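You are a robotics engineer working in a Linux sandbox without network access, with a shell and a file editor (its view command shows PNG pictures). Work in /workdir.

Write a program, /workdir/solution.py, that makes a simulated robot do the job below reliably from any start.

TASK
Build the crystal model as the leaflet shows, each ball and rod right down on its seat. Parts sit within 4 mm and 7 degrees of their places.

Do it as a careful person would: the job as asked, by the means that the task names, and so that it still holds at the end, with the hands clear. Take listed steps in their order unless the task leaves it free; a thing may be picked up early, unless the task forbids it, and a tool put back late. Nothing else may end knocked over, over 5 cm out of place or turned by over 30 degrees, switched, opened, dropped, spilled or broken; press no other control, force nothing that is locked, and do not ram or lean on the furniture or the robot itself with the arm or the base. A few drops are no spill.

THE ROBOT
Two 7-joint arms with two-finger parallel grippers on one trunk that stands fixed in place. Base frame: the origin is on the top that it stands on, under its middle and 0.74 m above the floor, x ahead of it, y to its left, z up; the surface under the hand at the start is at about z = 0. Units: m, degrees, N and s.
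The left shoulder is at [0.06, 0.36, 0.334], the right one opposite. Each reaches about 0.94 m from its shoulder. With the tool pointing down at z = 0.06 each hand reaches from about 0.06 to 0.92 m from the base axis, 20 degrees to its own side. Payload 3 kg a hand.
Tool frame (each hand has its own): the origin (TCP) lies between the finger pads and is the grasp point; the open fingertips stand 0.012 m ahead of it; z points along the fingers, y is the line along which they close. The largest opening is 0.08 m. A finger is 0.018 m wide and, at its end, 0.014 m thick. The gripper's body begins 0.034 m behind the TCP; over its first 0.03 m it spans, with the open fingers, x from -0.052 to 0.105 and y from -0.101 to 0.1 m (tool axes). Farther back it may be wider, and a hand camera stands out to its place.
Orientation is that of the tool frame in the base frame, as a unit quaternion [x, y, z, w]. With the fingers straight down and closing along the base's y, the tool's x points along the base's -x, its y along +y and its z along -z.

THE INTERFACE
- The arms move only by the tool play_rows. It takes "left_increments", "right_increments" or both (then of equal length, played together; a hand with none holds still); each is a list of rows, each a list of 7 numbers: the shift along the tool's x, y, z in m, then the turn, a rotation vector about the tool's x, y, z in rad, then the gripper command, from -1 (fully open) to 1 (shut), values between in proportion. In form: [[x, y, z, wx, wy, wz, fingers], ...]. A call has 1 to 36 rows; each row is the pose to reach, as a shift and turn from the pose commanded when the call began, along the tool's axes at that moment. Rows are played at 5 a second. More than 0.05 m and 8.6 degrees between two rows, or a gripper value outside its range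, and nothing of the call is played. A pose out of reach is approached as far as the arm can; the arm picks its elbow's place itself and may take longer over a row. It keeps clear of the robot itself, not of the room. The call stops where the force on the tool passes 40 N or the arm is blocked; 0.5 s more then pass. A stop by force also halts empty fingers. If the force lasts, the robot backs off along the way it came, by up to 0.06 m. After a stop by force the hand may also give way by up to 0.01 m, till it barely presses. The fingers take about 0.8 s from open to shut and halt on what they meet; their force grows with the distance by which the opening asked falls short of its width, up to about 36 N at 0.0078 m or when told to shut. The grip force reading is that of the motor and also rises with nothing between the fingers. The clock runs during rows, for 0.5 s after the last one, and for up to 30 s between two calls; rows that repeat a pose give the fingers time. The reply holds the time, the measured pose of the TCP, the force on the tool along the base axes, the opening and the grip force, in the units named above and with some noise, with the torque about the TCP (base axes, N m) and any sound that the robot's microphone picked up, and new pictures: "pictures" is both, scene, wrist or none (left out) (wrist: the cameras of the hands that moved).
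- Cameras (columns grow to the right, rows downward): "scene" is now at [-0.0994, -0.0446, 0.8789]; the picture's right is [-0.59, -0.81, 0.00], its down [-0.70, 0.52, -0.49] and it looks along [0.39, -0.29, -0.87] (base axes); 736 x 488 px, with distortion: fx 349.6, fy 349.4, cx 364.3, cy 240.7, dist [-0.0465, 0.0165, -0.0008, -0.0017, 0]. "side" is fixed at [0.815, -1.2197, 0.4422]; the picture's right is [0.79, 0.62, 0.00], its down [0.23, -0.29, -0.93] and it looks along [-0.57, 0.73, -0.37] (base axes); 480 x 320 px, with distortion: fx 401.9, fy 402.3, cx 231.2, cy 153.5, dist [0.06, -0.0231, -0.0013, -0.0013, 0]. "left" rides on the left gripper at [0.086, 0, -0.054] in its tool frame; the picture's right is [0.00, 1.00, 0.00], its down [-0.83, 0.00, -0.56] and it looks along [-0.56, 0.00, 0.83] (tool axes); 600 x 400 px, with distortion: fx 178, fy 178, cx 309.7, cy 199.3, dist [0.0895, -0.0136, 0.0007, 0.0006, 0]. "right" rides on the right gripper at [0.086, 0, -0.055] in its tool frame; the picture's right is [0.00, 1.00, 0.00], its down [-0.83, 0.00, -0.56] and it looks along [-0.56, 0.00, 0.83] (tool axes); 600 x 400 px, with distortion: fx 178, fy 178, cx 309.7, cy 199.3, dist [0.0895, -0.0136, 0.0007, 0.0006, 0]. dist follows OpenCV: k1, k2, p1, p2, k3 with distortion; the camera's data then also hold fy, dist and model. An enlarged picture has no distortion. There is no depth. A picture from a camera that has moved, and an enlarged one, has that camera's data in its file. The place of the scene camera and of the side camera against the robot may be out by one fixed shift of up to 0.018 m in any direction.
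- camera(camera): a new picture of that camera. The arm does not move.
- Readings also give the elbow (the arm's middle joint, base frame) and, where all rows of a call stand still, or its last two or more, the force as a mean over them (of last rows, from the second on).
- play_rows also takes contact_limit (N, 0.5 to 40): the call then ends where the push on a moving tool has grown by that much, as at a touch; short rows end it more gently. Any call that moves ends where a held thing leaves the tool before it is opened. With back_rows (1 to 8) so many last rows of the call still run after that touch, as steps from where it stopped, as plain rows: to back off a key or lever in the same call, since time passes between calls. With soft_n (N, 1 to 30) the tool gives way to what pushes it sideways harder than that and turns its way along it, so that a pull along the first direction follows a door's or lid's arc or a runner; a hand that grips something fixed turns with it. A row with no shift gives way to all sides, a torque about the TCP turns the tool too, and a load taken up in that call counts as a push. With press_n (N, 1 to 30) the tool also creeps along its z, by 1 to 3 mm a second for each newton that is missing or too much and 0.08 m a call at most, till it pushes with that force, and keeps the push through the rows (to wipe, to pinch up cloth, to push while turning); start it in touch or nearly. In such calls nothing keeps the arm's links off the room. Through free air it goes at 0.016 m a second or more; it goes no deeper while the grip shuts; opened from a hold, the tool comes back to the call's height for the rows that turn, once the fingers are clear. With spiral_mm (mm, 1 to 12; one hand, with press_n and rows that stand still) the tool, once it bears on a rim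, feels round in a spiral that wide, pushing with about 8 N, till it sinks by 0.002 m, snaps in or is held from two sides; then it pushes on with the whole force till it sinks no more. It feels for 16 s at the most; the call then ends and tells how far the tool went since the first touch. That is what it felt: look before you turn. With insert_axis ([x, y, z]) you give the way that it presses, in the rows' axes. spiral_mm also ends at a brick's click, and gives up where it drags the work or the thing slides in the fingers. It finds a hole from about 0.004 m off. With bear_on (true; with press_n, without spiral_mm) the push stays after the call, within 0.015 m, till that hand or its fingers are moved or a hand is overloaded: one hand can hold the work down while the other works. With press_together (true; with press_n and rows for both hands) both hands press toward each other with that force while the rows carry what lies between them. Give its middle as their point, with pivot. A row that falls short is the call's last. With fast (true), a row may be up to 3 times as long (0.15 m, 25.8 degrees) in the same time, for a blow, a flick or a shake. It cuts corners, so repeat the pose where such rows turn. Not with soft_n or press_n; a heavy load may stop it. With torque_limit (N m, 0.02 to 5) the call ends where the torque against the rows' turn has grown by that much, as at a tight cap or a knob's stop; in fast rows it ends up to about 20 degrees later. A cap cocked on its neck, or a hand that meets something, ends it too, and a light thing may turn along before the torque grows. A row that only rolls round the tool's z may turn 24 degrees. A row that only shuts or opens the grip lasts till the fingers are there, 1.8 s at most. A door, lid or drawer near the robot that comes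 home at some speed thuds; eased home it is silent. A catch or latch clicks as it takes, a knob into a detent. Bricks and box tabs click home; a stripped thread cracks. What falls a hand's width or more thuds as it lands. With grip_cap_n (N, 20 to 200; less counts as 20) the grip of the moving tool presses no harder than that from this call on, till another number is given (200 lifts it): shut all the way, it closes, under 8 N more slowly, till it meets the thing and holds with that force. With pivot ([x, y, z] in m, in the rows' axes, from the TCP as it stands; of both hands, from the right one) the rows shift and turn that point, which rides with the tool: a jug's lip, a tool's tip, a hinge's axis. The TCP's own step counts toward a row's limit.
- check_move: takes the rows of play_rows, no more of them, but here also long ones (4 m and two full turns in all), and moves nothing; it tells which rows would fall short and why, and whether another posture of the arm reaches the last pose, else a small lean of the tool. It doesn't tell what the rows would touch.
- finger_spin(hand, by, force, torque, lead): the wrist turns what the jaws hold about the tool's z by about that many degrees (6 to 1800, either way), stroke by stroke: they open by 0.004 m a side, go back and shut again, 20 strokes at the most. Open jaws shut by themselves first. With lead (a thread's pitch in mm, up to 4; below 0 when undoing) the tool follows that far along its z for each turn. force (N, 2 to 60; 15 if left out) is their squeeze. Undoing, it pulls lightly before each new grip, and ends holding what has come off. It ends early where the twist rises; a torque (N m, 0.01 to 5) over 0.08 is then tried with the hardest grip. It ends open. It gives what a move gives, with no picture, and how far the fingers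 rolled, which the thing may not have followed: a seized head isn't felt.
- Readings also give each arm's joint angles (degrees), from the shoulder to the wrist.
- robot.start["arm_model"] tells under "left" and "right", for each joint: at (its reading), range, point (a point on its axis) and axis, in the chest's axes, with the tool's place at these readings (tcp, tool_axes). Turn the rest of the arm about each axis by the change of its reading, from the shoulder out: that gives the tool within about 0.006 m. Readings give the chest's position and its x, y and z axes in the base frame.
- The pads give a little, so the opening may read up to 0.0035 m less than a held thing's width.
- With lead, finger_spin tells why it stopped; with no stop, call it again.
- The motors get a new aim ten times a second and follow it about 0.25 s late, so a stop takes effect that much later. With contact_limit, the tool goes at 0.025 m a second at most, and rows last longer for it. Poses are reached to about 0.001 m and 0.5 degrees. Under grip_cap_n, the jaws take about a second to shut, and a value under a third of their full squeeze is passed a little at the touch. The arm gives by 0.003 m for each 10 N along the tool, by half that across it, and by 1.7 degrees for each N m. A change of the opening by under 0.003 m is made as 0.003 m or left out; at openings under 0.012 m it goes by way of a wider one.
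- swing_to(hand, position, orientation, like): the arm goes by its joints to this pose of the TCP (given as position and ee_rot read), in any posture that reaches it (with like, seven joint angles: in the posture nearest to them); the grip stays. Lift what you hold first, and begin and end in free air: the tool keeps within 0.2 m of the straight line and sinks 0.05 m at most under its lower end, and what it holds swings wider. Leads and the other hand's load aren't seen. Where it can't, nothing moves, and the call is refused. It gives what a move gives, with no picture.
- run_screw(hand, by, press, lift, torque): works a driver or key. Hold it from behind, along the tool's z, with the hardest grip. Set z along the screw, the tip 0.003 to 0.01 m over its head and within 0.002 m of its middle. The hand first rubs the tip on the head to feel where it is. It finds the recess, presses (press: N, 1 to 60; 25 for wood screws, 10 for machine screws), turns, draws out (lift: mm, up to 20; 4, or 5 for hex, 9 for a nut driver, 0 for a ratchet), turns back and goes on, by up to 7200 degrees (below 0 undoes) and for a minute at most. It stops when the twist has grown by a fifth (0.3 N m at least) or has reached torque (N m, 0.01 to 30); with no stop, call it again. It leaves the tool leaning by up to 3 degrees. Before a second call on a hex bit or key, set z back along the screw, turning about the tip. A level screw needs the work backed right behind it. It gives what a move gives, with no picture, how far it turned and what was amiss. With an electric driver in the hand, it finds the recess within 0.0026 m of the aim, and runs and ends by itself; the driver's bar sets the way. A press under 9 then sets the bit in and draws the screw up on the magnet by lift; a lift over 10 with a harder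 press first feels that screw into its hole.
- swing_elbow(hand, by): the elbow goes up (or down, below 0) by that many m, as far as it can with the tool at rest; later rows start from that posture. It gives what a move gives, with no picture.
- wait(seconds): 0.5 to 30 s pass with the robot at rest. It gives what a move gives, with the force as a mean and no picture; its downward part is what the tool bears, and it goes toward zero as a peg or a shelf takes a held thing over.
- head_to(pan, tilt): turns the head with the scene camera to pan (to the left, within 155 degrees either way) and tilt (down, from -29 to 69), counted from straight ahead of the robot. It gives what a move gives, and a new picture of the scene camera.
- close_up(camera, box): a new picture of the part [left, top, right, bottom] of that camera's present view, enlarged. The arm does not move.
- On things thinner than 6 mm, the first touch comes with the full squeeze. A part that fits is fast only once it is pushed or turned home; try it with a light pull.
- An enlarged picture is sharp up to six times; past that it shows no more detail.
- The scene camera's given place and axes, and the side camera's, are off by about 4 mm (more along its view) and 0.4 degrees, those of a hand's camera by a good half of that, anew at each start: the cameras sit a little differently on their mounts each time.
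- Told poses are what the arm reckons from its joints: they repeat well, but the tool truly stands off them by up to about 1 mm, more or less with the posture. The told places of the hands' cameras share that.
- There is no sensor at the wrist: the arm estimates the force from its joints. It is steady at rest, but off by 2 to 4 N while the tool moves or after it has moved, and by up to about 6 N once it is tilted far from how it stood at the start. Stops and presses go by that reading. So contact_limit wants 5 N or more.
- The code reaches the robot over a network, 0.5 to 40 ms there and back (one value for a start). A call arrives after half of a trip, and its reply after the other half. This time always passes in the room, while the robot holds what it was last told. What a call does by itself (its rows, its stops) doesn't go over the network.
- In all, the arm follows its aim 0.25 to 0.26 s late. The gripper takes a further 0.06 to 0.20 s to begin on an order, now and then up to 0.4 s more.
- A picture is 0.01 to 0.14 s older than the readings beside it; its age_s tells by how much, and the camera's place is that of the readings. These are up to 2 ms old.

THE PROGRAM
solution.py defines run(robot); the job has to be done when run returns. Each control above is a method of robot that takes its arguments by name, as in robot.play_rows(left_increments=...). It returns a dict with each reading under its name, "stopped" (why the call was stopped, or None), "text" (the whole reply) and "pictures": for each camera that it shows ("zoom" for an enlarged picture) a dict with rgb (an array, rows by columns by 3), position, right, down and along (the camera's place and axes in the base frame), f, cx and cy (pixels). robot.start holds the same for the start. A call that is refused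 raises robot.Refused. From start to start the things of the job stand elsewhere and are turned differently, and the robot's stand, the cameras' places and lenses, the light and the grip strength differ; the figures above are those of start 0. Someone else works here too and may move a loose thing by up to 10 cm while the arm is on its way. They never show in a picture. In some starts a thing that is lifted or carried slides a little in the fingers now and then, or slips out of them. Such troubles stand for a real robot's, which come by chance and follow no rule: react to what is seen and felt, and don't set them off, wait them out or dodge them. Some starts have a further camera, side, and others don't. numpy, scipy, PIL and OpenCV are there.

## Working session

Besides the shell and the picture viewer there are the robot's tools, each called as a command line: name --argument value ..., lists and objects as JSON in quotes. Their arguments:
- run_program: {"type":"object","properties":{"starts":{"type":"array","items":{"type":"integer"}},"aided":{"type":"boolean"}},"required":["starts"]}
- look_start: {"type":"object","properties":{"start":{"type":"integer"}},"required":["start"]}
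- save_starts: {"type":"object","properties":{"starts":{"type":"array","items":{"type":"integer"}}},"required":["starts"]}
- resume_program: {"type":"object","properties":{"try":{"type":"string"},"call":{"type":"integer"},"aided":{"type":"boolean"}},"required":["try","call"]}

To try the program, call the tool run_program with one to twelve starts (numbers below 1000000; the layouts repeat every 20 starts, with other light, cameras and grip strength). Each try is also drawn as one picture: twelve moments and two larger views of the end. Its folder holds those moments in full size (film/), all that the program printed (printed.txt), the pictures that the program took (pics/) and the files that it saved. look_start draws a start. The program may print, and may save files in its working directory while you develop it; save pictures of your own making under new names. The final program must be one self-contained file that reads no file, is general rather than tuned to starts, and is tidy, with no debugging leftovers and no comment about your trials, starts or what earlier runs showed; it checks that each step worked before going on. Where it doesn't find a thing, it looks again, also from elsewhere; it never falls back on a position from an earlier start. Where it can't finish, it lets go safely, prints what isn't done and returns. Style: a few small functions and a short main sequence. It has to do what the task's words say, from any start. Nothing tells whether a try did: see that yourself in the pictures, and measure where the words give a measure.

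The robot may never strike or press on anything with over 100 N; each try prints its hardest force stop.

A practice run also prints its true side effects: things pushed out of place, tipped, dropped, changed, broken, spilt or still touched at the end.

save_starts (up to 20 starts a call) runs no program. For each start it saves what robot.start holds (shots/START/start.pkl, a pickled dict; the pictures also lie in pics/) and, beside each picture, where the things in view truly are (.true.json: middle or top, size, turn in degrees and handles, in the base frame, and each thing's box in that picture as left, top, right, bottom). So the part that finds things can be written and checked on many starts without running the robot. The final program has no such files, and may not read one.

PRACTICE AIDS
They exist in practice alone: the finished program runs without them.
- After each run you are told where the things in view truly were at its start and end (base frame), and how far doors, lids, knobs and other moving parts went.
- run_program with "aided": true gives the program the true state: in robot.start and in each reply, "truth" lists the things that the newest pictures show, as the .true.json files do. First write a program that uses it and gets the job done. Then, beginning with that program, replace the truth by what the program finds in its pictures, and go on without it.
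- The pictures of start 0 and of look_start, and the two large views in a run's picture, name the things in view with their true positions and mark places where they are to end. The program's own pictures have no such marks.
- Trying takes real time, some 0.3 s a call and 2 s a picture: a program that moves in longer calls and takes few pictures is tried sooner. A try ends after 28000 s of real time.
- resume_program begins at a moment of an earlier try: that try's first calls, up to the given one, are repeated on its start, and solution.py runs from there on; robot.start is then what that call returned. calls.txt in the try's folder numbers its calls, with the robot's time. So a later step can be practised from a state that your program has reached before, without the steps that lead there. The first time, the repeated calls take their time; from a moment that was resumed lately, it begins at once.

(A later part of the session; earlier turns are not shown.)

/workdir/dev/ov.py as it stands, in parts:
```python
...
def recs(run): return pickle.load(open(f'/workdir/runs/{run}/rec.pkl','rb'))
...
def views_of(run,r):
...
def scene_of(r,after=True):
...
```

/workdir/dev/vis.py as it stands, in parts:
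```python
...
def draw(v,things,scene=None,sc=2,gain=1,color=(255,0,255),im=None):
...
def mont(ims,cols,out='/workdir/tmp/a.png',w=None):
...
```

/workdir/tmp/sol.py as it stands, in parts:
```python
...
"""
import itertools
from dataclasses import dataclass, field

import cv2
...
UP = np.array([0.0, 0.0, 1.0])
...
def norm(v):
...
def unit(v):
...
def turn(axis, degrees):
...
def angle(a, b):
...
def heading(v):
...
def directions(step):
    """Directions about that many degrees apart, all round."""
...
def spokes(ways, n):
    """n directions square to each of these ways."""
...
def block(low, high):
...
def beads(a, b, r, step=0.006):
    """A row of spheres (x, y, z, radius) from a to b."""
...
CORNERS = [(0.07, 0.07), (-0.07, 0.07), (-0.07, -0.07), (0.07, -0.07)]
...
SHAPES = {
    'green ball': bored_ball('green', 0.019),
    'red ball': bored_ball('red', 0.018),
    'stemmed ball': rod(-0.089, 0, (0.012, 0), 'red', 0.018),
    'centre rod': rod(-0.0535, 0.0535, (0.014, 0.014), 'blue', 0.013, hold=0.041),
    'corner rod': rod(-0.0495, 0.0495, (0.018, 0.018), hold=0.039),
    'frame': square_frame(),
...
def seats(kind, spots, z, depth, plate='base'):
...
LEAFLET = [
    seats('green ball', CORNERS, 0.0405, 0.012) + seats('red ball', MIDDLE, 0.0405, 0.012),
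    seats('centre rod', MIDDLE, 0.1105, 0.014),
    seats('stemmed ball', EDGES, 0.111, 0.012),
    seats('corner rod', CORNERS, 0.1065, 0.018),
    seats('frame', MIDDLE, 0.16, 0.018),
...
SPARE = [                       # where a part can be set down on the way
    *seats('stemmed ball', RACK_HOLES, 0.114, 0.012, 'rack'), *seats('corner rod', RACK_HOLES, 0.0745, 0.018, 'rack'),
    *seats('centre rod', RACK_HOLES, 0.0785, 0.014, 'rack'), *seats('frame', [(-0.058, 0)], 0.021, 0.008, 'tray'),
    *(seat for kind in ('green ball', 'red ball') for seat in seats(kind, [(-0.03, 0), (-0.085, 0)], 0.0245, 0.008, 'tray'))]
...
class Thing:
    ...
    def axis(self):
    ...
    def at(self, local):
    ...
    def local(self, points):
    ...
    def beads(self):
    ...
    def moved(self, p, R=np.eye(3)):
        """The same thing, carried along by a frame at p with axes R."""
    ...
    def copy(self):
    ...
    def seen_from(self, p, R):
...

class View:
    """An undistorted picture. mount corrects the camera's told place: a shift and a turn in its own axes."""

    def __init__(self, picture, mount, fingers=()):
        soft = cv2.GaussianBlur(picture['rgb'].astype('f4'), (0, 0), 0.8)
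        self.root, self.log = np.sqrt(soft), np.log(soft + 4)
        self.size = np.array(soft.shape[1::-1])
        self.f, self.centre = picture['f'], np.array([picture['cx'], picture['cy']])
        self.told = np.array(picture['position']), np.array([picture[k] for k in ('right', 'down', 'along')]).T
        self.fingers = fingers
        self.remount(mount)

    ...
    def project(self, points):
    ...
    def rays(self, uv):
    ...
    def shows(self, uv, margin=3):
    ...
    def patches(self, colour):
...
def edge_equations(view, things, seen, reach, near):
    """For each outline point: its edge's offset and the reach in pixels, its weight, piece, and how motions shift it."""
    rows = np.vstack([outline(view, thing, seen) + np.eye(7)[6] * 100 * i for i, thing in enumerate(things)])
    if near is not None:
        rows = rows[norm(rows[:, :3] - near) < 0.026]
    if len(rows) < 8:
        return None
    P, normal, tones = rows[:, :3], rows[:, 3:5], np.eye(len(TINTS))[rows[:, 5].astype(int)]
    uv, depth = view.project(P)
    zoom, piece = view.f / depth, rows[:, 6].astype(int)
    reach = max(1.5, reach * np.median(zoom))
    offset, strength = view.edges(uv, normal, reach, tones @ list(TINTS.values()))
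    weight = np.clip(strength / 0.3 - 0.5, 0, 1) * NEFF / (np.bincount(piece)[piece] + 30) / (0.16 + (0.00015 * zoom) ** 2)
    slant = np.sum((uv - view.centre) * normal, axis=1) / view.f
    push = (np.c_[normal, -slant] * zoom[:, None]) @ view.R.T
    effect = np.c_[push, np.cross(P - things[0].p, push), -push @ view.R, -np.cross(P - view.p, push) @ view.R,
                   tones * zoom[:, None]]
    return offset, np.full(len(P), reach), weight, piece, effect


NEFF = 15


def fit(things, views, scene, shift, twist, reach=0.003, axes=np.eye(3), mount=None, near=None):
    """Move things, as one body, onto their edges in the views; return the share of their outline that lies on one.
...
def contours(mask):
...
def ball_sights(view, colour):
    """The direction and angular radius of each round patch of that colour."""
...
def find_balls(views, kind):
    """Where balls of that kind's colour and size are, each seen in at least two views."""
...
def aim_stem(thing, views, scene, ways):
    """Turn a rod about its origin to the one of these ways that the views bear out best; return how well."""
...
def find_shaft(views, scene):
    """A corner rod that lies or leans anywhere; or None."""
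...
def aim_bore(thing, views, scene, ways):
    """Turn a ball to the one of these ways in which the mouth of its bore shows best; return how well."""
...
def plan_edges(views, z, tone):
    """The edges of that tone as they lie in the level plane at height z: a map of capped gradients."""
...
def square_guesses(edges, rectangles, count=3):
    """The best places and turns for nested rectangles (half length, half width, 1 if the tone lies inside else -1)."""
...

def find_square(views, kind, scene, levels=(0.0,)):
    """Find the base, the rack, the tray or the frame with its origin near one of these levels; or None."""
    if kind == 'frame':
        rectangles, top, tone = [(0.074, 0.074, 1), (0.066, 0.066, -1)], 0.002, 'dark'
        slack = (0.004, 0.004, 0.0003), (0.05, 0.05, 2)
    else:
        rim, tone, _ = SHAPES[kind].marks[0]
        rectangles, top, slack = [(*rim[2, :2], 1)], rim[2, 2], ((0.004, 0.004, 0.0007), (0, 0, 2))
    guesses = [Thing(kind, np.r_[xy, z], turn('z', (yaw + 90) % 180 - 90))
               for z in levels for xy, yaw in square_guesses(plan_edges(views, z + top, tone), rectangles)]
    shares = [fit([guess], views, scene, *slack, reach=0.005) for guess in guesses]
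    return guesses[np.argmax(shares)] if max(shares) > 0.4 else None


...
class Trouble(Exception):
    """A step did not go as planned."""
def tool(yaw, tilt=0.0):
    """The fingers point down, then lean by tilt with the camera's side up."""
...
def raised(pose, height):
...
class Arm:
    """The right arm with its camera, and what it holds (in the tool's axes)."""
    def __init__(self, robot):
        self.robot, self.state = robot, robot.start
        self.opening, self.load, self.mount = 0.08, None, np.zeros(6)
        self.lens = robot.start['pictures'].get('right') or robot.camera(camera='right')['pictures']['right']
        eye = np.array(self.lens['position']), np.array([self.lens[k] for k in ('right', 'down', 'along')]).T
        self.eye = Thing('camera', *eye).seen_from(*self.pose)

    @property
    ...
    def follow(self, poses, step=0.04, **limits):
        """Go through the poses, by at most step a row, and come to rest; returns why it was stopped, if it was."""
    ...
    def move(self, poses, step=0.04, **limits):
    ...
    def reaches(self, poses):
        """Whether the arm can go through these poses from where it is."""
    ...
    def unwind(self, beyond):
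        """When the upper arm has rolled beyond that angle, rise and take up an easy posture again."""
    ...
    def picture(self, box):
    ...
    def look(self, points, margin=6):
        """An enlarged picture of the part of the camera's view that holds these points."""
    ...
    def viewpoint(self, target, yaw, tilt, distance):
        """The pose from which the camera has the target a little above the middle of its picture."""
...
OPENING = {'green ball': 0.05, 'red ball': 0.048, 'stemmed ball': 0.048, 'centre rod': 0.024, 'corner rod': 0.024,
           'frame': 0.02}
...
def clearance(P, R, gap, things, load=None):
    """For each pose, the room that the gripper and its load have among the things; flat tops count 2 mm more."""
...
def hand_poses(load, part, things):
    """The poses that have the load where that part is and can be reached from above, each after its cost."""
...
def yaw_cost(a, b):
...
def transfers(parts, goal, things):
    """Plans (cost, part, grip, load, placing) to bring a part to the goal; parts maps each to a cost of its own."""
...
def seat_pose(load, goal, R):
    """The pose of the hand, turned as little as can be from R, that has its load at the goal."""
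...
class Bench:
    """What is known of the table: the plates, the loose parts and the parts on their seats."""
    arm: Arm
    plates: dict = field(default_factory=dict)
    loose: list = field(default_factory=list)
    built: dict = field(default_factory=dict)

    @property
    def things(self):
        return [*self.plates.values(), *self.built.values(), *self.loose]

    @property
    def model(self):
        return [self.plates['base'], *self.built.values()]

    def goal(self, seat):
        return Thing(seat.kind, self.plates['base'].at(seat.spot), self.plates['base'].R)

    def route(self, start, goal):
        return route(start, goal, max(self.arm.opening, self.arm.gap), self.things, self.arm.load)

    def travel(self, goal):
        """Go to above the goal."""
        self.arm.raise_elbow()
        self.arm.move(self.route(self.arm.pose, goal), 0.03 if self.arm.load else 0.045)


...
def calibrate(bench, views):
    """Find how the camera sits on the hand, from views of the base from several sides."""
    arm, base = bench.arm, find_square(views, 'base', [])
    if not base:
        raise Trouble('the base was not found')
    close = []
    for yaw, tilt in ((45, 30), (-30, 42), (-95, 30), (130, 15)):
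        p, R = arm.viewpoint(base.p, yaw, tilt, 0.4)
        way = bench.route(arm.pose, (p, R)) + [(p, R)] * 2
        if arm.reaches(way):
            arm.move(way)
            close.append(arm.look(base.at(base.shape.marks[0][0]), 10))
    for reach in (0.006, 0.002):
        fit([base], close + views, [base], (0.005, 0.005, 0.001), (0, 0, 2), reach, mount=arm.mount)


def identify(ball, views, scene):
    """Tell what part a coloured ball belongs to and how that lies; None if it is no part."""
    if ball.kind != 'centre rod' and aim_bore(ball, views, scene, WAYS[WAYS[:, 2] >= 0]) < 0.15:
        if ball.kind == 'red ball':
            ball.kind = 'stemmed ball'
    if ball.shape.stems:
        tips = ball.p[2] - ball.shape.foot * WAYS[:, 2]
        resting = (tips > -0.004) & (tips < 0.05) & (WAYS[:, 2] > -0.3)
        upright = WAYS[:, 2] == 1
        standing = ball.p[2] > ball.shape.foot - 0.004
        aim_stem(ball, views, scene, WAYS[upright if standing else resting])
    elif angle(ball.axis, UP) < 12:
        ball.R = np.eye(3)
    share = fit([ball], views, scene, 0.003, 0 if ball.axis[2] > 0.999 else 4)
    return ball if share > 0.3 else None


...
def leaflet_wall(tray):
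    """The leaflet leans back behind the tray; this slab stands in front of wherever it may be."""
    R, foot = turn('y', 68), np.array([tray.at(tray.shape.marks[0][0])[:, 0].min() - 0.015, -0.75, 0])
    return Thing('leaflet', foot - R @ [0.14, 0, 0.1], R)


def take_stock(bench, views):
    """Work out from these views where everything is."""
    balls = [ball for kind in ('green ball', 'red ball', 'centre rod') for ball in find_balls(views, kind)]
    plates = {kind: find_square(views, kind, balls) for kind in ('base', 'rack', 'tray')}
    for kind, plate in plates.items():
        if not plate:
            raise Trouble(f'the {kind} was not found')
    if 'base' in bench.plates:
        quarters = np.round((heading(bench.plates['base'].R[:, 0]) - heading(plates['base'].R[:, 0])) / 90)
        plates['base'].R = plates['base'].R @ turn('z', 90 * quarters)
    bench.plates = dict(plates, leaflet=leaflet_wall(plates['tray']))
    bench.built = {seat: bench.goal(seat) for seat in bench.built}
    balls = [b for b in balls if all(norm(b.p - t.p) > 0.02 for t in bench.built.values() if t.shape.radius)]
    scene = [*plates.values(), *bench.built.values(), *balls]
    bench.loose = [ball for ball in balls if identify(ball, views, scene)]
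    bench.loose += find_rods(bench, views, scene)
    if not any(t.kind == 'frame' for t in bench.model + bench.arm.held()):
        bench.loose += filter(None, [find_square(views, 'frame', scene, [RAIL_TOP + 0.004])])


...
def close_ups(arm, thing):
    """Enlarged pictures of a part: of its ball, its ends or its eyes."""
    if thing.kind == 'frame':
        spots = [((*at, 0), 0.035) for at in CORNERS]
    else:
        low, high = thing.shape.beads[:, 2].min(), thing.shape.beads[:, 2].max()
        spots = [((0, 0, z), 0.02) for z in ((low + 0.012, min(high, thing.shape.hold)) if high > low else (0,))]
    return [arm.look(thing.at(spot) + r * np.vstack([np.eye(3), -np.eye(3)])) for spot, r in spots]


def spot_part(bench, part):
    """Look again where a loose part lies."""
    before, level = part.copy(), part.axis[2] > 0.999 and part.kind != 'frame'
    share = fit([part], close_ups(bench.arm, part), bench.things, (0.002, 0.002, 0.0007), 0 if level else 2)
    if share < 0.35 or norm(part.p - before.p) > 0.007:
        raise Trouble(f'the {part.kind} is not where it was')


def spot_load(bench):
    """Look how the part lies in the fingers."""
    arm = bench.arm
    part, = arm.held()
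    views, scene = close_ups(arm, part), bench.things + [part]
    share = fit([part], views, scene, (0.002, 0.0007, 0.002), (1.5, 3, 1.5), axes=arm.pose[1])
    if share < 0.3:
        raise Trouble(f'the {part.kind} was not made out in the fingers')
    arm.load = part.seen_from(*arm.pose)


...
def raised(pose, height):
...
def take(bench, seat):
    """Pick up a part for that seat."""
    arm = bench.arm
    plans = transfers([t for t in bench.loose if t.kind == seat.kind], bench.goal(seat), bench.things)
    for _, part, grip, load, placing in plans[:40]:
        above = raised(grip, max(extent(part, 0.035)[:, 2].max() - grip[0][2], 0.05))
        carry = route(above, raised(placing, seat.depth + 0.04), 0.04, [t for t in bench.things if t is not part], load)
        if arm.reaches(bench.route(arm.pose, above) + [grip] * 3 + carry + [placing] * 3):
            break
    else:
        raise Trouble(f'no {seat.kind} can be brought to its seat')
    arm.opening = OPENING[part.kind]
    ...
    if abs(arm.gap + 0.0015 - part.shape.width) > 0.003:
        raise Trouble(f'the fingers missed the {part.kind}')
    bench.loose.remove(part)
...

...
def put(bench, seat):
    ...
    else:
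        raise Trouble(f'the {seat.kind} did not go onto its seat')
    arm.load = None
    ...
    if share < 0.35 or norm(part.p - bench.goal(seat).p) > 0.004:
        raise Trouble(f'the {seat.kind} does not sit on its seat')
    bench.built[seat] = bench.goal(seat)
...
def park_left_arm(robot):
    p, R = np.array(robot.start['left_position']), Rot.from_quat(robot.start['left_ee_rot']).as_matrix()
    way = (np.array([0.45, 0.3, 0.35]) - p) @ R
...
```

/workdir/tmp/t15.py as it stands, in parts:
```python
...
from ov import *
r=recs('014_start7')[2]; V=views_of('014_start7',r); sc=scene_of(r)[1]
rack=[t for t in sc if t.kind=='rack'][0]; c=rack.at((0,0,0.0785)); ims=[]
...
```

View /workdir/tmp/a.png

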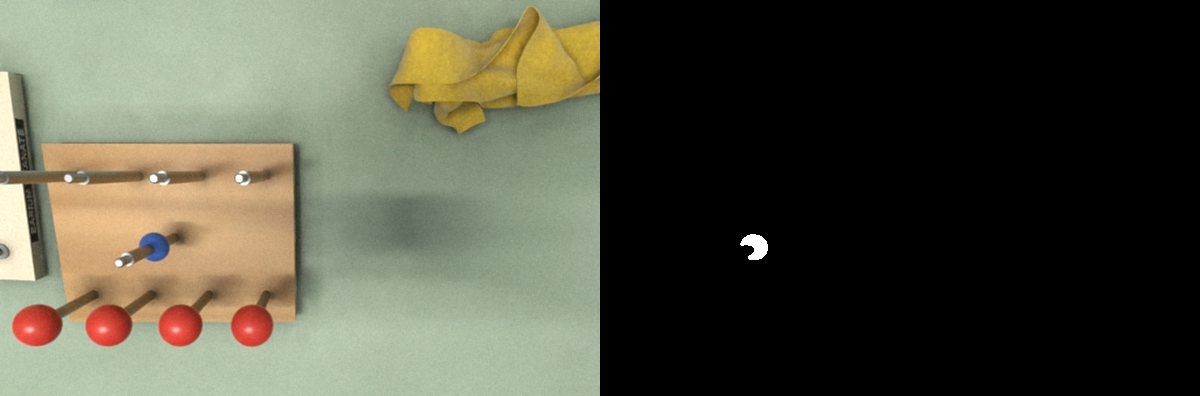

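```bash
cd /workdir; cat > tmp/t16.py <<'E'
import sys; sys.path.insert(0,'dev')
from ov import *
r=recs('014_start7')[2]; V=views_of('014_start7',r); sc=scene_of(r)[1]
rack=[t for t in sc if t.kind=='rack'][0]; c=rack.at((0,0,0.0785))
view=[v for v in V if v.shows(v.project(c)[0],25)][0]; mask=view.patches('blue')
for k in contours(mask): cv2.fillConvexPoly(mask, cv2.convexHull(k), 1)
contour=max(contours(mask),key=cv2.contourArea); rim=view.rays(contour[view.shows(contour, 1)].astype(float))
inside = cv2.distanceTransform(cv2.drawContours(0 * mask, [contour], 0, 1, -1), cv2.DIST_L2, 5)
_, size, _, peak = cv2.minMaxLoc(inside); way = view.rays(np.array([peak], float))[0]
radius = np.percentile(angle(rim, way), 100 * min(0.7, 3 * size / len(rim))); print(size,peak,len(rim),radius,np.degrees(np.arcsin(.013/norm(c-view.p))))
for slack in (0.3, 0.2, 0.12, 0.08, 0.07, 0.07):
    near = np.abs(angle(rim, way) - radius) < slack * radius
    plane = np.linalg.lstsq(rim[near], np.ones(near.sum()), rcond=None)[0]
    way, radius = unit(plane), np.degrees(np.arccos(min(1 - 1e-9, 1 / norm(plane)))); print(slack,near.sum(),radius,angle(way,c-view.p))
print(np.unique(np.argmax(rim[near] @ spokes(way, 24).T, axis=1)),way)
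print(ball_sights(view,'blue'))
E
python3 tmp/t16.py
```

```text
11.996898651123047 (155, 246) 73 1.5558894083904073 1.862075707533407
0.3 73 1.3427378224185123 0.03470043510344439
0.2 48 1.2841172578708215 0.08550847988917372
0.12 5 0.002562345120281331 1.086219189512138
0.08 0 0.002562345120281331 0.0
0.07 0 0.002562345120281331 0.0
0.07 0 0.002562345120281331 0.0
[] [0. 0. 0.]
[]/workdir/tmp/t16.py:14: RuntimeWarning: divide by zero encountered in scalar divide
  way, radius = unit(plane), np.degrees(np.arccos(min(1 - 1e-9, 1 / norm(plane)))); print(slack,near.sum(),radius,angle(way,c-view.p))
```

```bash
cd /workdir; python3 - <<'E'
s=open('src/b_vision.py').read()
s=s.replace('''        self.told = np.array(picture['position']), np.array([picture[k] for k in ('right', 'down', 'along')]).T
        self.fingers = fingers
''','''        self.told, self.fingers = camera_pose(picture), fingers
''')
s=s.replace('''class View:''','''def camera_pose(picture):
    axes = np.array([picture[k] for k in ('right', 'down', 'along')]).T
    return np.array(picture['position']), Rot.from_matrix(axes).as_matrix()


class View:''')
s=s.replace("NEFF = 15\n\n\n","").replace("* NEFF /","* 15 /")
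open('src/b_vision.py','w').write(s)
s=open('src/d_arm.py').read()
s=s.replace('''        eye = np.array(self.lens['position']), np.array([self.lens[k] for k in ('right', 'down', 'along')]).T
        self.eye = Thing('camera', *eye).seen_from(*self.pose)
''','''        self.eye = Thing('camera', *camera_pose(self.lens)).seen_from(*self.pose)
''')
open('src/d_arm.py','w').write(s)
E
python3 tmp/t16.py 2>&1 | tail -4
cat > src/f_job.py <<'E'


# ---------------------------------------------------------------- the bench

WAYS = directions(3)


@dataclass
class Bench:
    """What is known of the table: the plates, the loose parts and the parts on their seats."""
    arm: Arm
    plates: dict = field(default_factory=dict)
    loose: list = field(default_factory=list)
    built: dict = field(default_factory=dict)

    @property
    def things(self):
        return [*self.plates.values(), *self.built.values(), *self.loose]

    def goal(self, seat):
        return Thing(seat.kind, self.plates[seat.plate].at(seat.spot), self.plates[seat.plate].R)

    def next_seats(self):
        """The empty seats of the first unfinished step; the nearest, where the arm needs most room, comes first."""
        empty = next(filter(None, ([seat for seat in step if seat not in self.built] for step in LEAFLET)), [])
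        return sorted(empty, key=lambda seat: radius(self.goal(seat).p))

    def spare_seats(self, kinds):
        free = [seat for seat in SPARE if seat.kind in kinds and all(distance(self.goal(seat), t) > 0.003 for t in self.loose)]
        return sorted(free, key=lambda seat: -radius(self.goal(seat).p))[:3]

    def route(self, goal):
        return route(self.arm.pose, goal, max(self.arm.opening, self.arm.gap), self.things, self.arm.load)

    def travel(self, goal):
        self.arm.move(self.route(goal), 0.03 if self.arm.load else 0.045)


def distance(a, b):
    """The room between two things."""
    a, b = a.beads(), b.beads()
    return np.min(norm(a[:, None, :3] - b[:, :3]) - a[:, 3:] - b[:, 3])


def overview(bench, attempt):
    """Pictures of the whole work area from above; each attempt takes them from other places."""
    arm, views = bench.arm, []
    out, aside = ((0, 0), (0.08, 0.07), (0.02, -0.07), (0.16, 0))[attempt % 4]
    spots = [(0.31, -0.95), (0.37, -0.75), (0.31, -0.55), (0.37, -0.35), (0.31, -0.13)]
    for x, y in spots if arm.pose[0][1] < -0.55 else spots[::-1]:
        R = tool(0, 19)
        way = bench.route((np.array([x + out, y + aside, 0.45]) - R @ arm.eye.p, R))
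        if arm.reaches(way):
            arm.move(way)
            views += [arm.picture((170, 0, 430, 173)), arm.picture((170, 75, 430, 248))]
    if len(views) < 6:
        raise Trouble('the arm could not look over the table')
    return views


def calibrate(bench, views):
    """Find how the camera sits on the hand, from views of the base from several sides."""
    arm, base = bench.arm, find_square(views, 'base', [])
    if not base:
        raise Trouble('the base was not found')
    close = []
    for yaw, tilt in ((-95, 30), (-30, 42), (45, 30)):
        way = bench.route(arm.viewpoint(base.p, yaw, tilt, 0.4))
        if arm.reaches(way):
            arm.move(way)
            close.append(arm.look(base.at(base.shape.marks[0][0]), 10))
    for reach in (0.006, 0.002):
        fit([base], close + views, [base], (0.005, 0.005, 0.001), (0, 0, 2), reach, mount=arm.mount)


def identify(ball, views, scene):
    """Tell what part a coloured ball belongs to and how that lies; None if it is no part."""
    if ball.kind != 'centre rod' and aim_bore(ball, views, scene, WAYS[WAYS[:, 2] >= 0]) < 0.15:
        if ball.kind == 'red ball':
            ball.kind = 'stemmed ball'
    if ball.shape.stems:
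        tips = ball.p[2] - ball.shape.foot * WAYS[:, 2]
        aim_stem(ball, views, scene, WAYS[(tips > -0.004) & (tips < 0.065) & (WAYS[:, 2] > -0.3)])
    if angle(ball.axis, UP) < (5 if ball.shape.stems else 12):
        ball.R = np.eye(3)
    share = fit([ball], views, scene, 0.003, 0 if ball.axis[2] > 0.9999 else 4)
    return ball if share > 0.3 else None


def find_rods(bench, views):
    """Add the corner rods to the loose parts: those that stand in holes, then any that lie about."""
    places = [bench.goal(seat) for seat in SPARE + bench.next_seats() if seat.kind == 'corner rod']
    rods = [rod for rod in places if all(distance(rod, t) > 0 for t in bench.loose)]
    bench.loose += [rod for rod in rods if fit([rod], views, bench.things + rods, (0.001, 0.001, 0.0005), 0, 0.002) > 0.45]
    while missing(bench, 'corner rod') > 0 and (rod := find_shaft(views, bench.things)):
        bench.loose.append(rod)


def missing(bench, kind):
    """How many parts of that kind are not accounted for."""
    wanted = sum(seat.kind == kind for step in LEAFLET for seat in step)
    return wanted - sum(t.kind == kind for t in bench.things + bench.arm.held())


def leaflet_wall(tray):
    """The leaflet leans back behind the tray; this slab stands in front of wherever it may be."""
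    R, foot = turn('y', 68), np.array([tray.at(tray.shape.marks[0][0])[:, 0].min() - 0.015, -0.75, 0])
    return Thing('leaflet', foot - R @ [0.14, 0, 0.1], R)


def find_plates(bench, views, scene):
    plates = {kind: find_square(views, kind, scene) for kind in ('base', 'rack', 'tray')}
    for kind, plate in plates.items():
        if not plate:
            raise Trouble(f'the {kind} was not found')
    if bench.plates:
        quarters = np.round((heading(bench.plates['base'].R[:, 0]) - heading(plates['base'].R[:, 0])) / 90)
        plates['base'].R = plates['base'].R @ turn('z', 90 * quarters)
    bench.plates = dict(plates, leaflet=leaflet_wall(plates['tray']))


def take_stock(bench, views):
    """Work out from these views where everything is, and that the seated parts are still on their seats."""
    balls = [ball for kind in ('green ball', 'red ball', 'centre rod') for ball in find_balls(views, kind)]
    find_plates(bench, views, balls)
    built = {seat: bench.goal(seat) for seat in bench.built}
    balls = [b for b in balls if all(norm(b.p - t.p) > 0.012 for t in built.values() if t.shape.radius)]
    scene = [*bench.plates.values(), *built.values(), *balls]
    bench.built = {seat: bench.goal(seat) for seat, part in built.items() if fit([part], views, scene, 0.001, 0.5) > 0.3}
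    bench.loose = [ball for ball in balls if identify(ball, views, scene)]
    if missing(bench, 'frame'):
        bench.loose += filter(None, [find_frame(views, bench.things)])
    find_rods(bench, views)


def survey(bench, attempt):
    bench.arm.unwind(40)
    views = overview(bench, attempt)
    if not bench.arm.mount.any():
        calibrate(bench, views)
    take_stock(bench, views)


# ---------------------------------------------------------------- looking closely

def extent(thing, margin=0.008):
    spheres = thing.beads()
    return block(np.min(spheres[:, :3] - spheres[:, 3:], axis=0) - margin,
                 np.max(spheres[:, :3] + spheres[:, 3:], axis=0) + margin)


def close_ups(arm, thing):
    """Enlarged pictures of a part: of its ball, its ends or its eyes."""
    shape = thing.shape
    heights = [0] * bool(shape.radius) + [0.014 - shape.foot] * bool(shape.stems) + [shape.foot - 0.01] * bool(shape.hold)
    spots = [((0, 0, z), 0.02) for z in heights] or [((*at, 0), 0.035) for at in CORNERS]
    return [arm.look(thing.at(spot) + r * np.vstack([np.eye(3), -np.eye(3)])) for spot, r in spots]


def spot_part(bench, part):
    """Look again where a loose part lies."""
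    before, level = part.copy(), part.axis[2] > 0.9999 and part.kind != 'frame'
    share = fit([part], close_ups(bench.arm, part), bench.things, (0.002, 0.002, 0.0007), 0.3 if level else 3)
    if share < 0.4 or norm(part.p - before.p) > 0.007:
        raise Trouble(f'the {part.kind} is not where it was')


def slips(bench, part, views):
    """Guesses at how a part may lie after it has slid or swung in the fingers."""
    p, R = bench.arm.pose
    if part.shape.width > 0.02:
        guesses = [part.moved(R @ (x, 0, z)) for x, z in itertools.product((-0.005, 0, 0.005), repeat=2)]
        for guess in guesses:
            scene, ball = bench.things + [guess], Thing(guess.kind.replace('stemmed', 'red'), guess.p, guess.R)
            fit([ball], views, bench.things + [ball], 0.003, 0, 0.005)
            guess.p = ball.p
            (aim_stem if part.shape.stems else aim_bore)(guess, views, scene, WAYS[angle(WAYS, part.axis) < 50])
        return guesses
    shifts = ([-s * part.axis for s in np.arange(-0.012, 0.037, 0.006)] if part.shape.hold else
              [R @ (x, 0, z) for x in np.arange(-0.024, 0.025, 0.008) for z in (0, 0.005)])
    return [part.moved(shift).seen_from(p, R).moved(p, R @ turn('y', pitch)) for shift in shifts for pitch in range(-24, 25, 8)]


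def spot_load(bench):
    """Look how the part lies in the fingers; where it isn't as expected, search for it."""
    arm = bench.arm

    def match(part, views, slack=1):
        return fit([part], views, bench.things + [part], slack * np.array([0.0012, 0.0007, 0.0012]),
                   slack * np.array([1.5, 2, 1.5]), 0.003 + 0.001 * slack, arm.pose[1])

    part, = arm.held()
    share = match(part, close_ups(arm, part))
    if share < 0.78:
        views = [arm.look(extent(part, 0.025))]
        other = max(slips(bench, arm.held()[0], views), key=lambda guess: match(guess, views, 3))
        other_share = match(other, close_ups(arm, other), 2)
        if other_share > share + 0.05:
            part, share = other, other_share
    if share < 0.4:
        raise Trouble(f'the {part.kind} was not made out in the fingers')
    arm.load = part.seen_from(*arm.pose)


def spot_seat(bench, seat):
    """Look again where the seat's plate stands with all that is on it, most closely at the seat."""
    arm, goal, plate = bench.arm, bench.goal(seat), bench.plates[seat.plate]
    socket, before = goal.p - (goal.shape.foot - seat.depth) * UP, plate.p
    views = [arm.look(extent(plate)), arm.look(socket + block([-0.03] * 3, [0.03, 0.03, 0.01]))]
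    body = [plate] + [part for other, part in bench.built.items() if other.plate == seat.plate]
    share = fit(body, views, bench.things + arm.held(), (0.002, 0.002, 0.0007), (0, 0, 0.7))
    if share < 0.4 or norm(plate.p - before) > 0.006:
        raise Trouble(f'the {plate.kind} is not where it was')
    if goal.shape.stems:
        fit(body, views[1:], bench.things + arm.held(), (0.001, 0.001, 0), 0, 0.0015, near=socket)


# ---------------------------------------------------------------- taking and seating a part

def urgency(bench, part):
    """A cost for each part: those that have strayed onto the base go first, then those that crowd the frame."""
    on_base = np.abs(bench.plates['base'].local(part.p)[:2]).max() < 0.12
    return -10 * on_base + sum(30 * norm(part.p - t.p) for t in bench.loose if t.kind == 'frame' and not part.shape.stems)


def choose_pick(bench, targets):
    """A part, a grip, the pose above that, and the load it makes, for the first of the seats that one can get to."""
    for seat in targets:
        parts = {t: urgency(bench, t) for t in bench.loose if t.kind == seat.kind}
        for _, part, grip, load, placing in transfers(parts, bench.goal(seat), bench.things)[:60:2]:
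            above = raised(grip, max(extent(part, 0.035)[:, 2].max() - grip[0][2], 0.05))
            others = [t for t in bench.things if t is not part]
            onward = route(above, raised(placing, seat.depth + 0.04), 0.04, others, load)
            if bench.arm.reaches(bench.route(above) + [grip] * 3 + onward + [placing] * 3):
                return part, grip, above, load
    raise Trouble(f'no {targets[0].kind} was found that can be brought to its seat')


def take(bench, targets):
    """Pick up a part for one of these seats."""
    arm = bench.arm
    part, grip, above, load = choose_pick(bench, targets)
    arm.opening = OPENING[part.kind]
    bench.travel(above)
    hand, planned = Thing('hand', *grip).seen_from(part.p, part.R), load.moved(*grip).seen_from(part.p, part.R)
    spot_part(bench, part)
    hand = hand.moved(part.p, part.R)
    arm.move([raised((hand.p, hand.R), 0.025)], 0.02)
    arm.move([(hand.p, hand.R)], 0.005, contact_limit=10)
    arm.grip(0)
    if abs(arm.gap + 0.0015 - part.shape.width) > 0.003:
        raise Trouble(f'the fingers missed the {part.kind}')
    bench.loose.remove(part)
    arm.load = planned.moved(part.p, part.R).seen_from(*arm.pose)
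    arm.load.p[1] = load.p[1]
    arm.move([raised(arm.pose, 0.012), raised(arm.pose, 0.05)], 0.012)


def carry(bench, targets):
    """Bring the load to above the first of these seats that it can get to; returns that seat."""
    arm = bench.arm
    spot_load(bench)
    for seat in (seat for seat in targets if seat.kind == arm.load.kind):
        options = hand_poses(arm.load, bench.goal(seat), bench.things)
        for _, pose in sorted(options, key=lambda option: option[0] + yaw_cost(option[1], arm.pose))[:12]:
            above = raised(pose, seat.depth + 0.04)
            if arm.reaches(bench.route(above) + [pose] * 3):
                bench.travel(above)
                return seat
    raise Trouble(f'the {arm.load.kind} cannot be brought to a seat as it is held')


def line_up(bench, seat, nudge):
    """Bring the load to just above its seat by sight, nudged toward the camera; returns the pose that seats it."""
    arm = bench.arm
    for height in (0.012, 0.003):
        spot_load(bench)
        spot_seat(bench, seat)
        p, R = seat_pose(arm.load, bench.goal(seat), arm.pose[1])
        if clearance(p[None], R[None], OPENING[seat.kind], bench.things)[0] < 0:
            raise Trouble(f'there is no room to seat the {seat.kind} as it is held')
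        pose = p + nudge * unit(R @ arm.eye.p * [1, 1, 0]), R
        arm.move([raised(pose, seat.depth + height + 0.005), raised(pose, seat.depth + height)], 0.008)
    return pose


def press_home(bench, seat, pose):
    """Lower the load till it bears firmly; returns how far short of its seat it then is."""
    arm = bench.arm
    for limit in (12, 24):
        if not arm.follow([raised(pose, -0.01)], 0.003, contact_limit=limit):
            return np.inf
        short = arm.pose[0][2] - pose[0][2]
        if not 0.002 < short < seat.depth - 0.003:
            break
    if short < 0.005:
        spot_load(bench)
        part, = arm.held()
        short = max(norm(part.p - bench.goal(seat).p), angle(part.axis, UP) / 2000)
    return short


def put(bench, seat):
    """Put the load on its seat, let it go and see that it sits there."""
    arm, side = bench.arm, 1
    for nudge in (0, 0.0015, -0.0015, 0.003, -0.003):
        pose = line_up(bench, seat, side * nudge)
        short = press_home(bench, seat, pose)
        if short < 0.0035:
            break
        if not nudge and short < seat.depth:
            side = -1
        arm.move([raised(arm.pose, 0.012), raised(pose, seat.depth + 0.025)], 0.008)
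    else:
        raise Trouble(f'the {seat.kind} did not go onto its seat')
    arm.load, part = None, bench.goal(seat)
    bench.loose.append(part)
    arm.grip(OPENING[seat.kind])
    arm.move([raised(arm.pose, 0.01), raised(arm.pose, 0.06)], 0.015)
    share = fit([part], close_ups(arm, part), bench.things, (0.001, 0.001, 0.002), 1.5)
    if share < 0.45 or norm(part.p - bench.goal(seat).p) > 0.0035:
        raise Trouble(f'the {seat.kind} does not sit on its seat')
    if seat in SPARE:
        raise Trouble(f'the {seat.kind} had to be set down on the way')
    bench.loose.remove(part)
    bench.built[seat] = bench.goal(seat)


# ---------------------------------------------------------------- the job

def park_left_arm(robot):
    p, R = np.array(robot.start['left_position']), Rot.from_quat(robot.start['left_ee_rot']).as_matrix()
    way = (np.array([0.45, 0.3, 0.35]) - p) @ R
    n = int(norm(way) / 0.04) + 1
    robot.play_rows(left_increments=[[*(way * k / n).tolist(), 0, 0, 0, -1] for k in range(1, n + 1)])


def build(bench):
    """Fill the empty seats in the leaflet's order."""
    while empty := bench.next_seats():
        targets = empty + bench.spare_seats({seat.kind for seat in empty} | {t.kind for t in bench.arm.held()})
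        if not bench.arm.load:
            bench.arm.unwind(70)
            take(bench, targets)
        put(bench, carry(bench, targets))


def back_off(arm):
    """Get clear of the work after a trouble."""
    with suppress(Trouble):
        if not arm.load:
            arm.grip(max(arm.gap + 0.008, 0.024))
        arm.follow([raised(arm.pose, 0.06)], 0.015)


def let_go(bench):
    """Set down what is still in the fingers: on a spare seat, or else gently where it is."""
    arm = bench.arm
    with suppress(Trouble):
        if arm.load:
            put(bench, carry(bench, bench.spare_seats([arm.load.kind])))
    with suppress(Trouble):
        if arm.load:
            arm.follow([raised(arm.pose, -arm.pose[0][2])], 0.005, contact_limit=8)
    arm.load = None
    back_off(arm)


def run(robot):
    park_left_arm(robot)
    bench = Bench(Arm(robot))
    for attempt in range(20):
        try:
            survey(bench, attempt)
            if not bench.next_seats():
                print('The model is built.')
                return
            build(bench)
        except Trouble as trouble:
            print(f'Looking again: {trouble}.')
            back_off(bench.arm)
    let_go(bench)
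    print('Not on its seat:', ', '.join(seat.kind for step in LEAFLET for seat in step if seat not in bench.built))
E
python3 - <<'E'
s=open('/workdir/src/a_shapes.py').read()
s=s.replace("import itertools\n","import itertools\nfrom contextlib import suppress\n")
open('/workdir/src/a_shapes.py','w').write(s)
s=open('/workdir/src/c_find.py').read()
a=s.index('def find_square')
s=s[:a]+'''def find_square(views, kind, scene):
    """Find the base, the rack or the tray; or None."""
    rim, tone, _ = SHAPES[kind].marks[0]
    guesses = [Thing(kind, np.r_[xy, 0], turn('z', (yaw + 90) % 180 - 90))
               for xy, yaw in square_guesses(plan_edges(views, rim[2, 2], tone), [(*rim[2, :2], 1)])]
    shares = [fit([guess], views, scene, (0.004, 0.004, 0.0007), (0, 0, 2), 0.005) for guess in guesses]
    return guesses[np.argmax(shares)] if max(shares) > 0.4 else None


def find_frame(views, scene):
    """Find the frame on its rails, or else lying level or aslant at another height; or None."""
    found = []
    for z in (0.021, 0.004, 0.012, 0.03, 0.04, 0.05, 0.135, 0.15, 0.16, 0.17, 0.18):
        for xy, yaw in square_guesses(plan_edges(views, z + 0.002, 'dark'), [(0.074, 0.074, 1), (0.066, 0.066, -1)], 2):
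            frame = Thing('frame', np.r_[xy, z], turn('z', yaw))
            tilt = 5 if found else 0.05
            share = [fit([frame], views, scene, (0.004, 0.004, tilt / 500), (tilt, tilt, 2), r) for r in (0.008, 0.003)][-1]
            if share > 0.75:
                return frame
            found.append((share, frame))
    share, frame = max(found, key=lambda pair: pair[0])
    return frame if share > 0.45 else None
'''
open('/workdir/src/c_find.py','w').write(s)
E
cat > tmp/t17.py <<'E'
# offline stock-taking on recorded surveys, with shares
import sys; sys.path.insert(0,'dev')
from ov import *
import sol
from collections import defaultdict
S=defaultdict(list); f0=sol.fit
def fit(things,*a,**k):
    s=f0(things,*a,**k); S[sys._getframe(1).f_code.co_name.strip('<>')+':'+sys._getframe(2).f_code.co_name+':'+things[0].kind].append(round(float(s),2)); return s
sol.fit=fit
class A:
    def held(s): return []
for arg in sys.argv[1:]:
    run,i=arg.split(':'); r=recs(run)[int(i)]; V=views_of(run,r); old=scene_of(r)[1]; b=Bench(A()); S.clear()
    b.plates={t.kind:t for t in old if t.shape.box is not None}
    b.built={s:b.goal(s) for st in LEAFLET for s in st if any(t.kind==s.kind and norm(t.p-b.goal(s).p)<1e-5 for t in old)}; n=len(b.built)
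    t=time.time(); take_stock(b,V)
    print(arg,f'{time.time()-t:.1f}s built {n}->{len(b.built)}','missing',{k:missing(b,k) for k in OPENING if missing(b,k)},[(x.kind,(x.p*1e3).round().tolist(),round(angle(x.axis,UP))) for x in b.loose if angle(x.axis,UP)>2])
    if os.environ.get('V'):
        for k,v in S.items(): print('    ',k,sorted(v)[::-1][:14])
E
grep -h STOCK runs/014_start{6,7,11}/log.txt | cut -c1-22 | tr '\n' ' '; V=1 python3 tmp/t17.py 014_start7:2 014_start6:131 014_start11:115
```

```text
0.07 62 1.6139804544720946 0.03593148522978541
0.07 61 1.61703615595491 0.04085688796781786
[ 0  1  5  6  7  8  9 10 11 12 13 14 15 16 17 18 19 20 21 22 23] [ 0.1658 -0.372  -0.9133]
[(array([ 0.1658, -0.372 , -0.9133]), np.float64(1.8185596836669118))]
[  26   35.3] #2 STOCK [ 147  194.2] #28 STOC [ 251  318.8] #52 STOC [ 370  430.8] #92 STOC [ 453  505.5] #123 STO [ 487  548.1] #131 STO [ 718  767.8] #201 STO [  26   35.1] #2 STOCK [  43   66.6] #3 STOCK [  60   93.2] #4 STOCK [  77  121.8] #5 STOCK [  26   34.3] #2 STOCK [ 181  212.4] #41 STOC [ 296  319.3] #81 STOC [ 413  438.1] #115 STO [ 433  469.7] #117 STO [ 458  512.4] #121 STO [ 491  557.5] #129 STO 014_start7:2 8.5s built 0->0 missing {} [('centre rod', [374.0, -279.0, 81.0], 11)]
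     find_square:find_plates:base [0.93, 0.19, 0.06]
     find_square:find_plates:rack [0.67, 0.15, 0.14]
     find_square:find_plates:tray [0.9, 0.69, 0.55]
     identify:take_stock:green ball [0.77, 0.77, 0.76, 0.73, 0.72, 0.68, 0.63, 0.63]
     identify:take_stock:stemmed ball [0.74, 0.7, 0.69, 0.62]
     identify:take_stock:red ball [0.7, 0.64]
     identify:take_stock:centre rod [0.47]
     find_frame:take_stock:frame [0.86, 0.84]
     find_rods:take_stock:corner rod [0.88, 0.85, 0.85, 0.82]
014_start6:131 8.2s built 9->8 missing {} [('green ball', [382.0, -879.0, 28.0], 40), ('stemmed ball', [331.0, -554.0, 39.0], 66), ('stemmed ball', [343.0, -152.0, 39.0], 79)]
     find_square:find_plates:base [0.61, 0.13, 0.06]
     find_square:find_plates:rack [0.57, 0.38, 0.11]
     find_square:find_plates:tray [0.74, 0.61, 0.42]
     take_stock:<module>:green ball [0.86, 0.84, 0.8, 0.73]
     take_stock:<module>:red ball [0.52]
     take_stock:<module>:centre rod [0.92]
     take_stock:<module>:stemmed ball [0.71, 0.61, 0.19]
     identify:take_stock:green ball [0.86, 0.84, 0.83, 0.69]
     identify:take_stock:stemmed ball [0.85, 0.65]
     identify:take_stock:red ball [0.76]
     find_frame:take_stock:frame [0.92, 0.92]
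     find_rods:take_stock:corner rod [0.92, 0.85, 0.82, 0.75, 0.18, 0.12, 0.09, 0.07, 0.05]
014_start11:115 20.0s built 10->9 missing {'green ball': 1} [('centre rod', [361.0, -541.0, 36.0], 93), ('corner rod', [362.0, -815.0, 24.0], 88)]
     find_square:find_plates:base [0.7, 0.12, 0.11]
     find_square:find_plates:rack [0.66, 0.1, 0.09]
     find_square:find_plates:tray [0.92, 0.61, 0.5]
     take_stock:<module>:green ball [0.87, 0.86, 0.83, 0.79]
     take_stock:<module>:red ball [0.82]
     take_stock:<module>:centre rod [0.24]
     take_stock:<module>:stemmed ball [0.82, 0.81, 0.75, 0.72]
     identify:take_stock:green ball [0.79, 0.77, 0.72]
     identify:take_stock:red ball [0.72]
     identify:take_stock:centre rod [0.62]
     find_frame:take_stock:frame [0.91, 0.91]
     find_rods:take_stock:corner rod [0.9, 0.84, 0.77, 0.2, 0.1, 0.09, 0.07, 0.06, 0.05]
     find_shaft:find_rods:corner rod [0.79, 0.77, 0.77, 0.68, 0.66, 0.66, 0.64, 0.63, 0.63, 0.62, 0.61, 0.61, 0.6, 0.59]
```

```bash
cd /workdir; cat > tmp/t18.py <<'E'
import sys; sys.path.insert(0,'dev')
from ov import *
class A:
    def held(s): return []
run,i=sys.argv[1].split(':'); r=recs(run)[int(i)]; V=views_of(run,r); old=scene_of(r)[1]; b=Bench(A())
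b.plates={t.kind:t for t in old if t.shape.box is not None}
b.built={s:b.goal(s) for st in LEAFLET for s in st if any(t.kind==s.kind and norm(t.p-b.goal(s).p)<1e-5 for t in old)}
take_stock(b,V); ims=[]
for t in [t for t in b.loose if angle(t.axis,UP)>2]:
    row=[]
    for v in V:
        uv=v.project(t.p)[0]
        if v.shows(uv,20) and len(row)<4:
            im=np.pad(draw(v,[t],b.things,sc=3),((300,300),(300,300),(0,0))); u,w=(uv*3).astype(int)+300; row.append(im[w-210:w+210,u-210:u+210])
    ims+=row+[row[0]*0]*(4-len(row))
mont(ims,4,w=360)
E
python3 tmp/t18.py 014_start11:115
```

```text
(no output)
```

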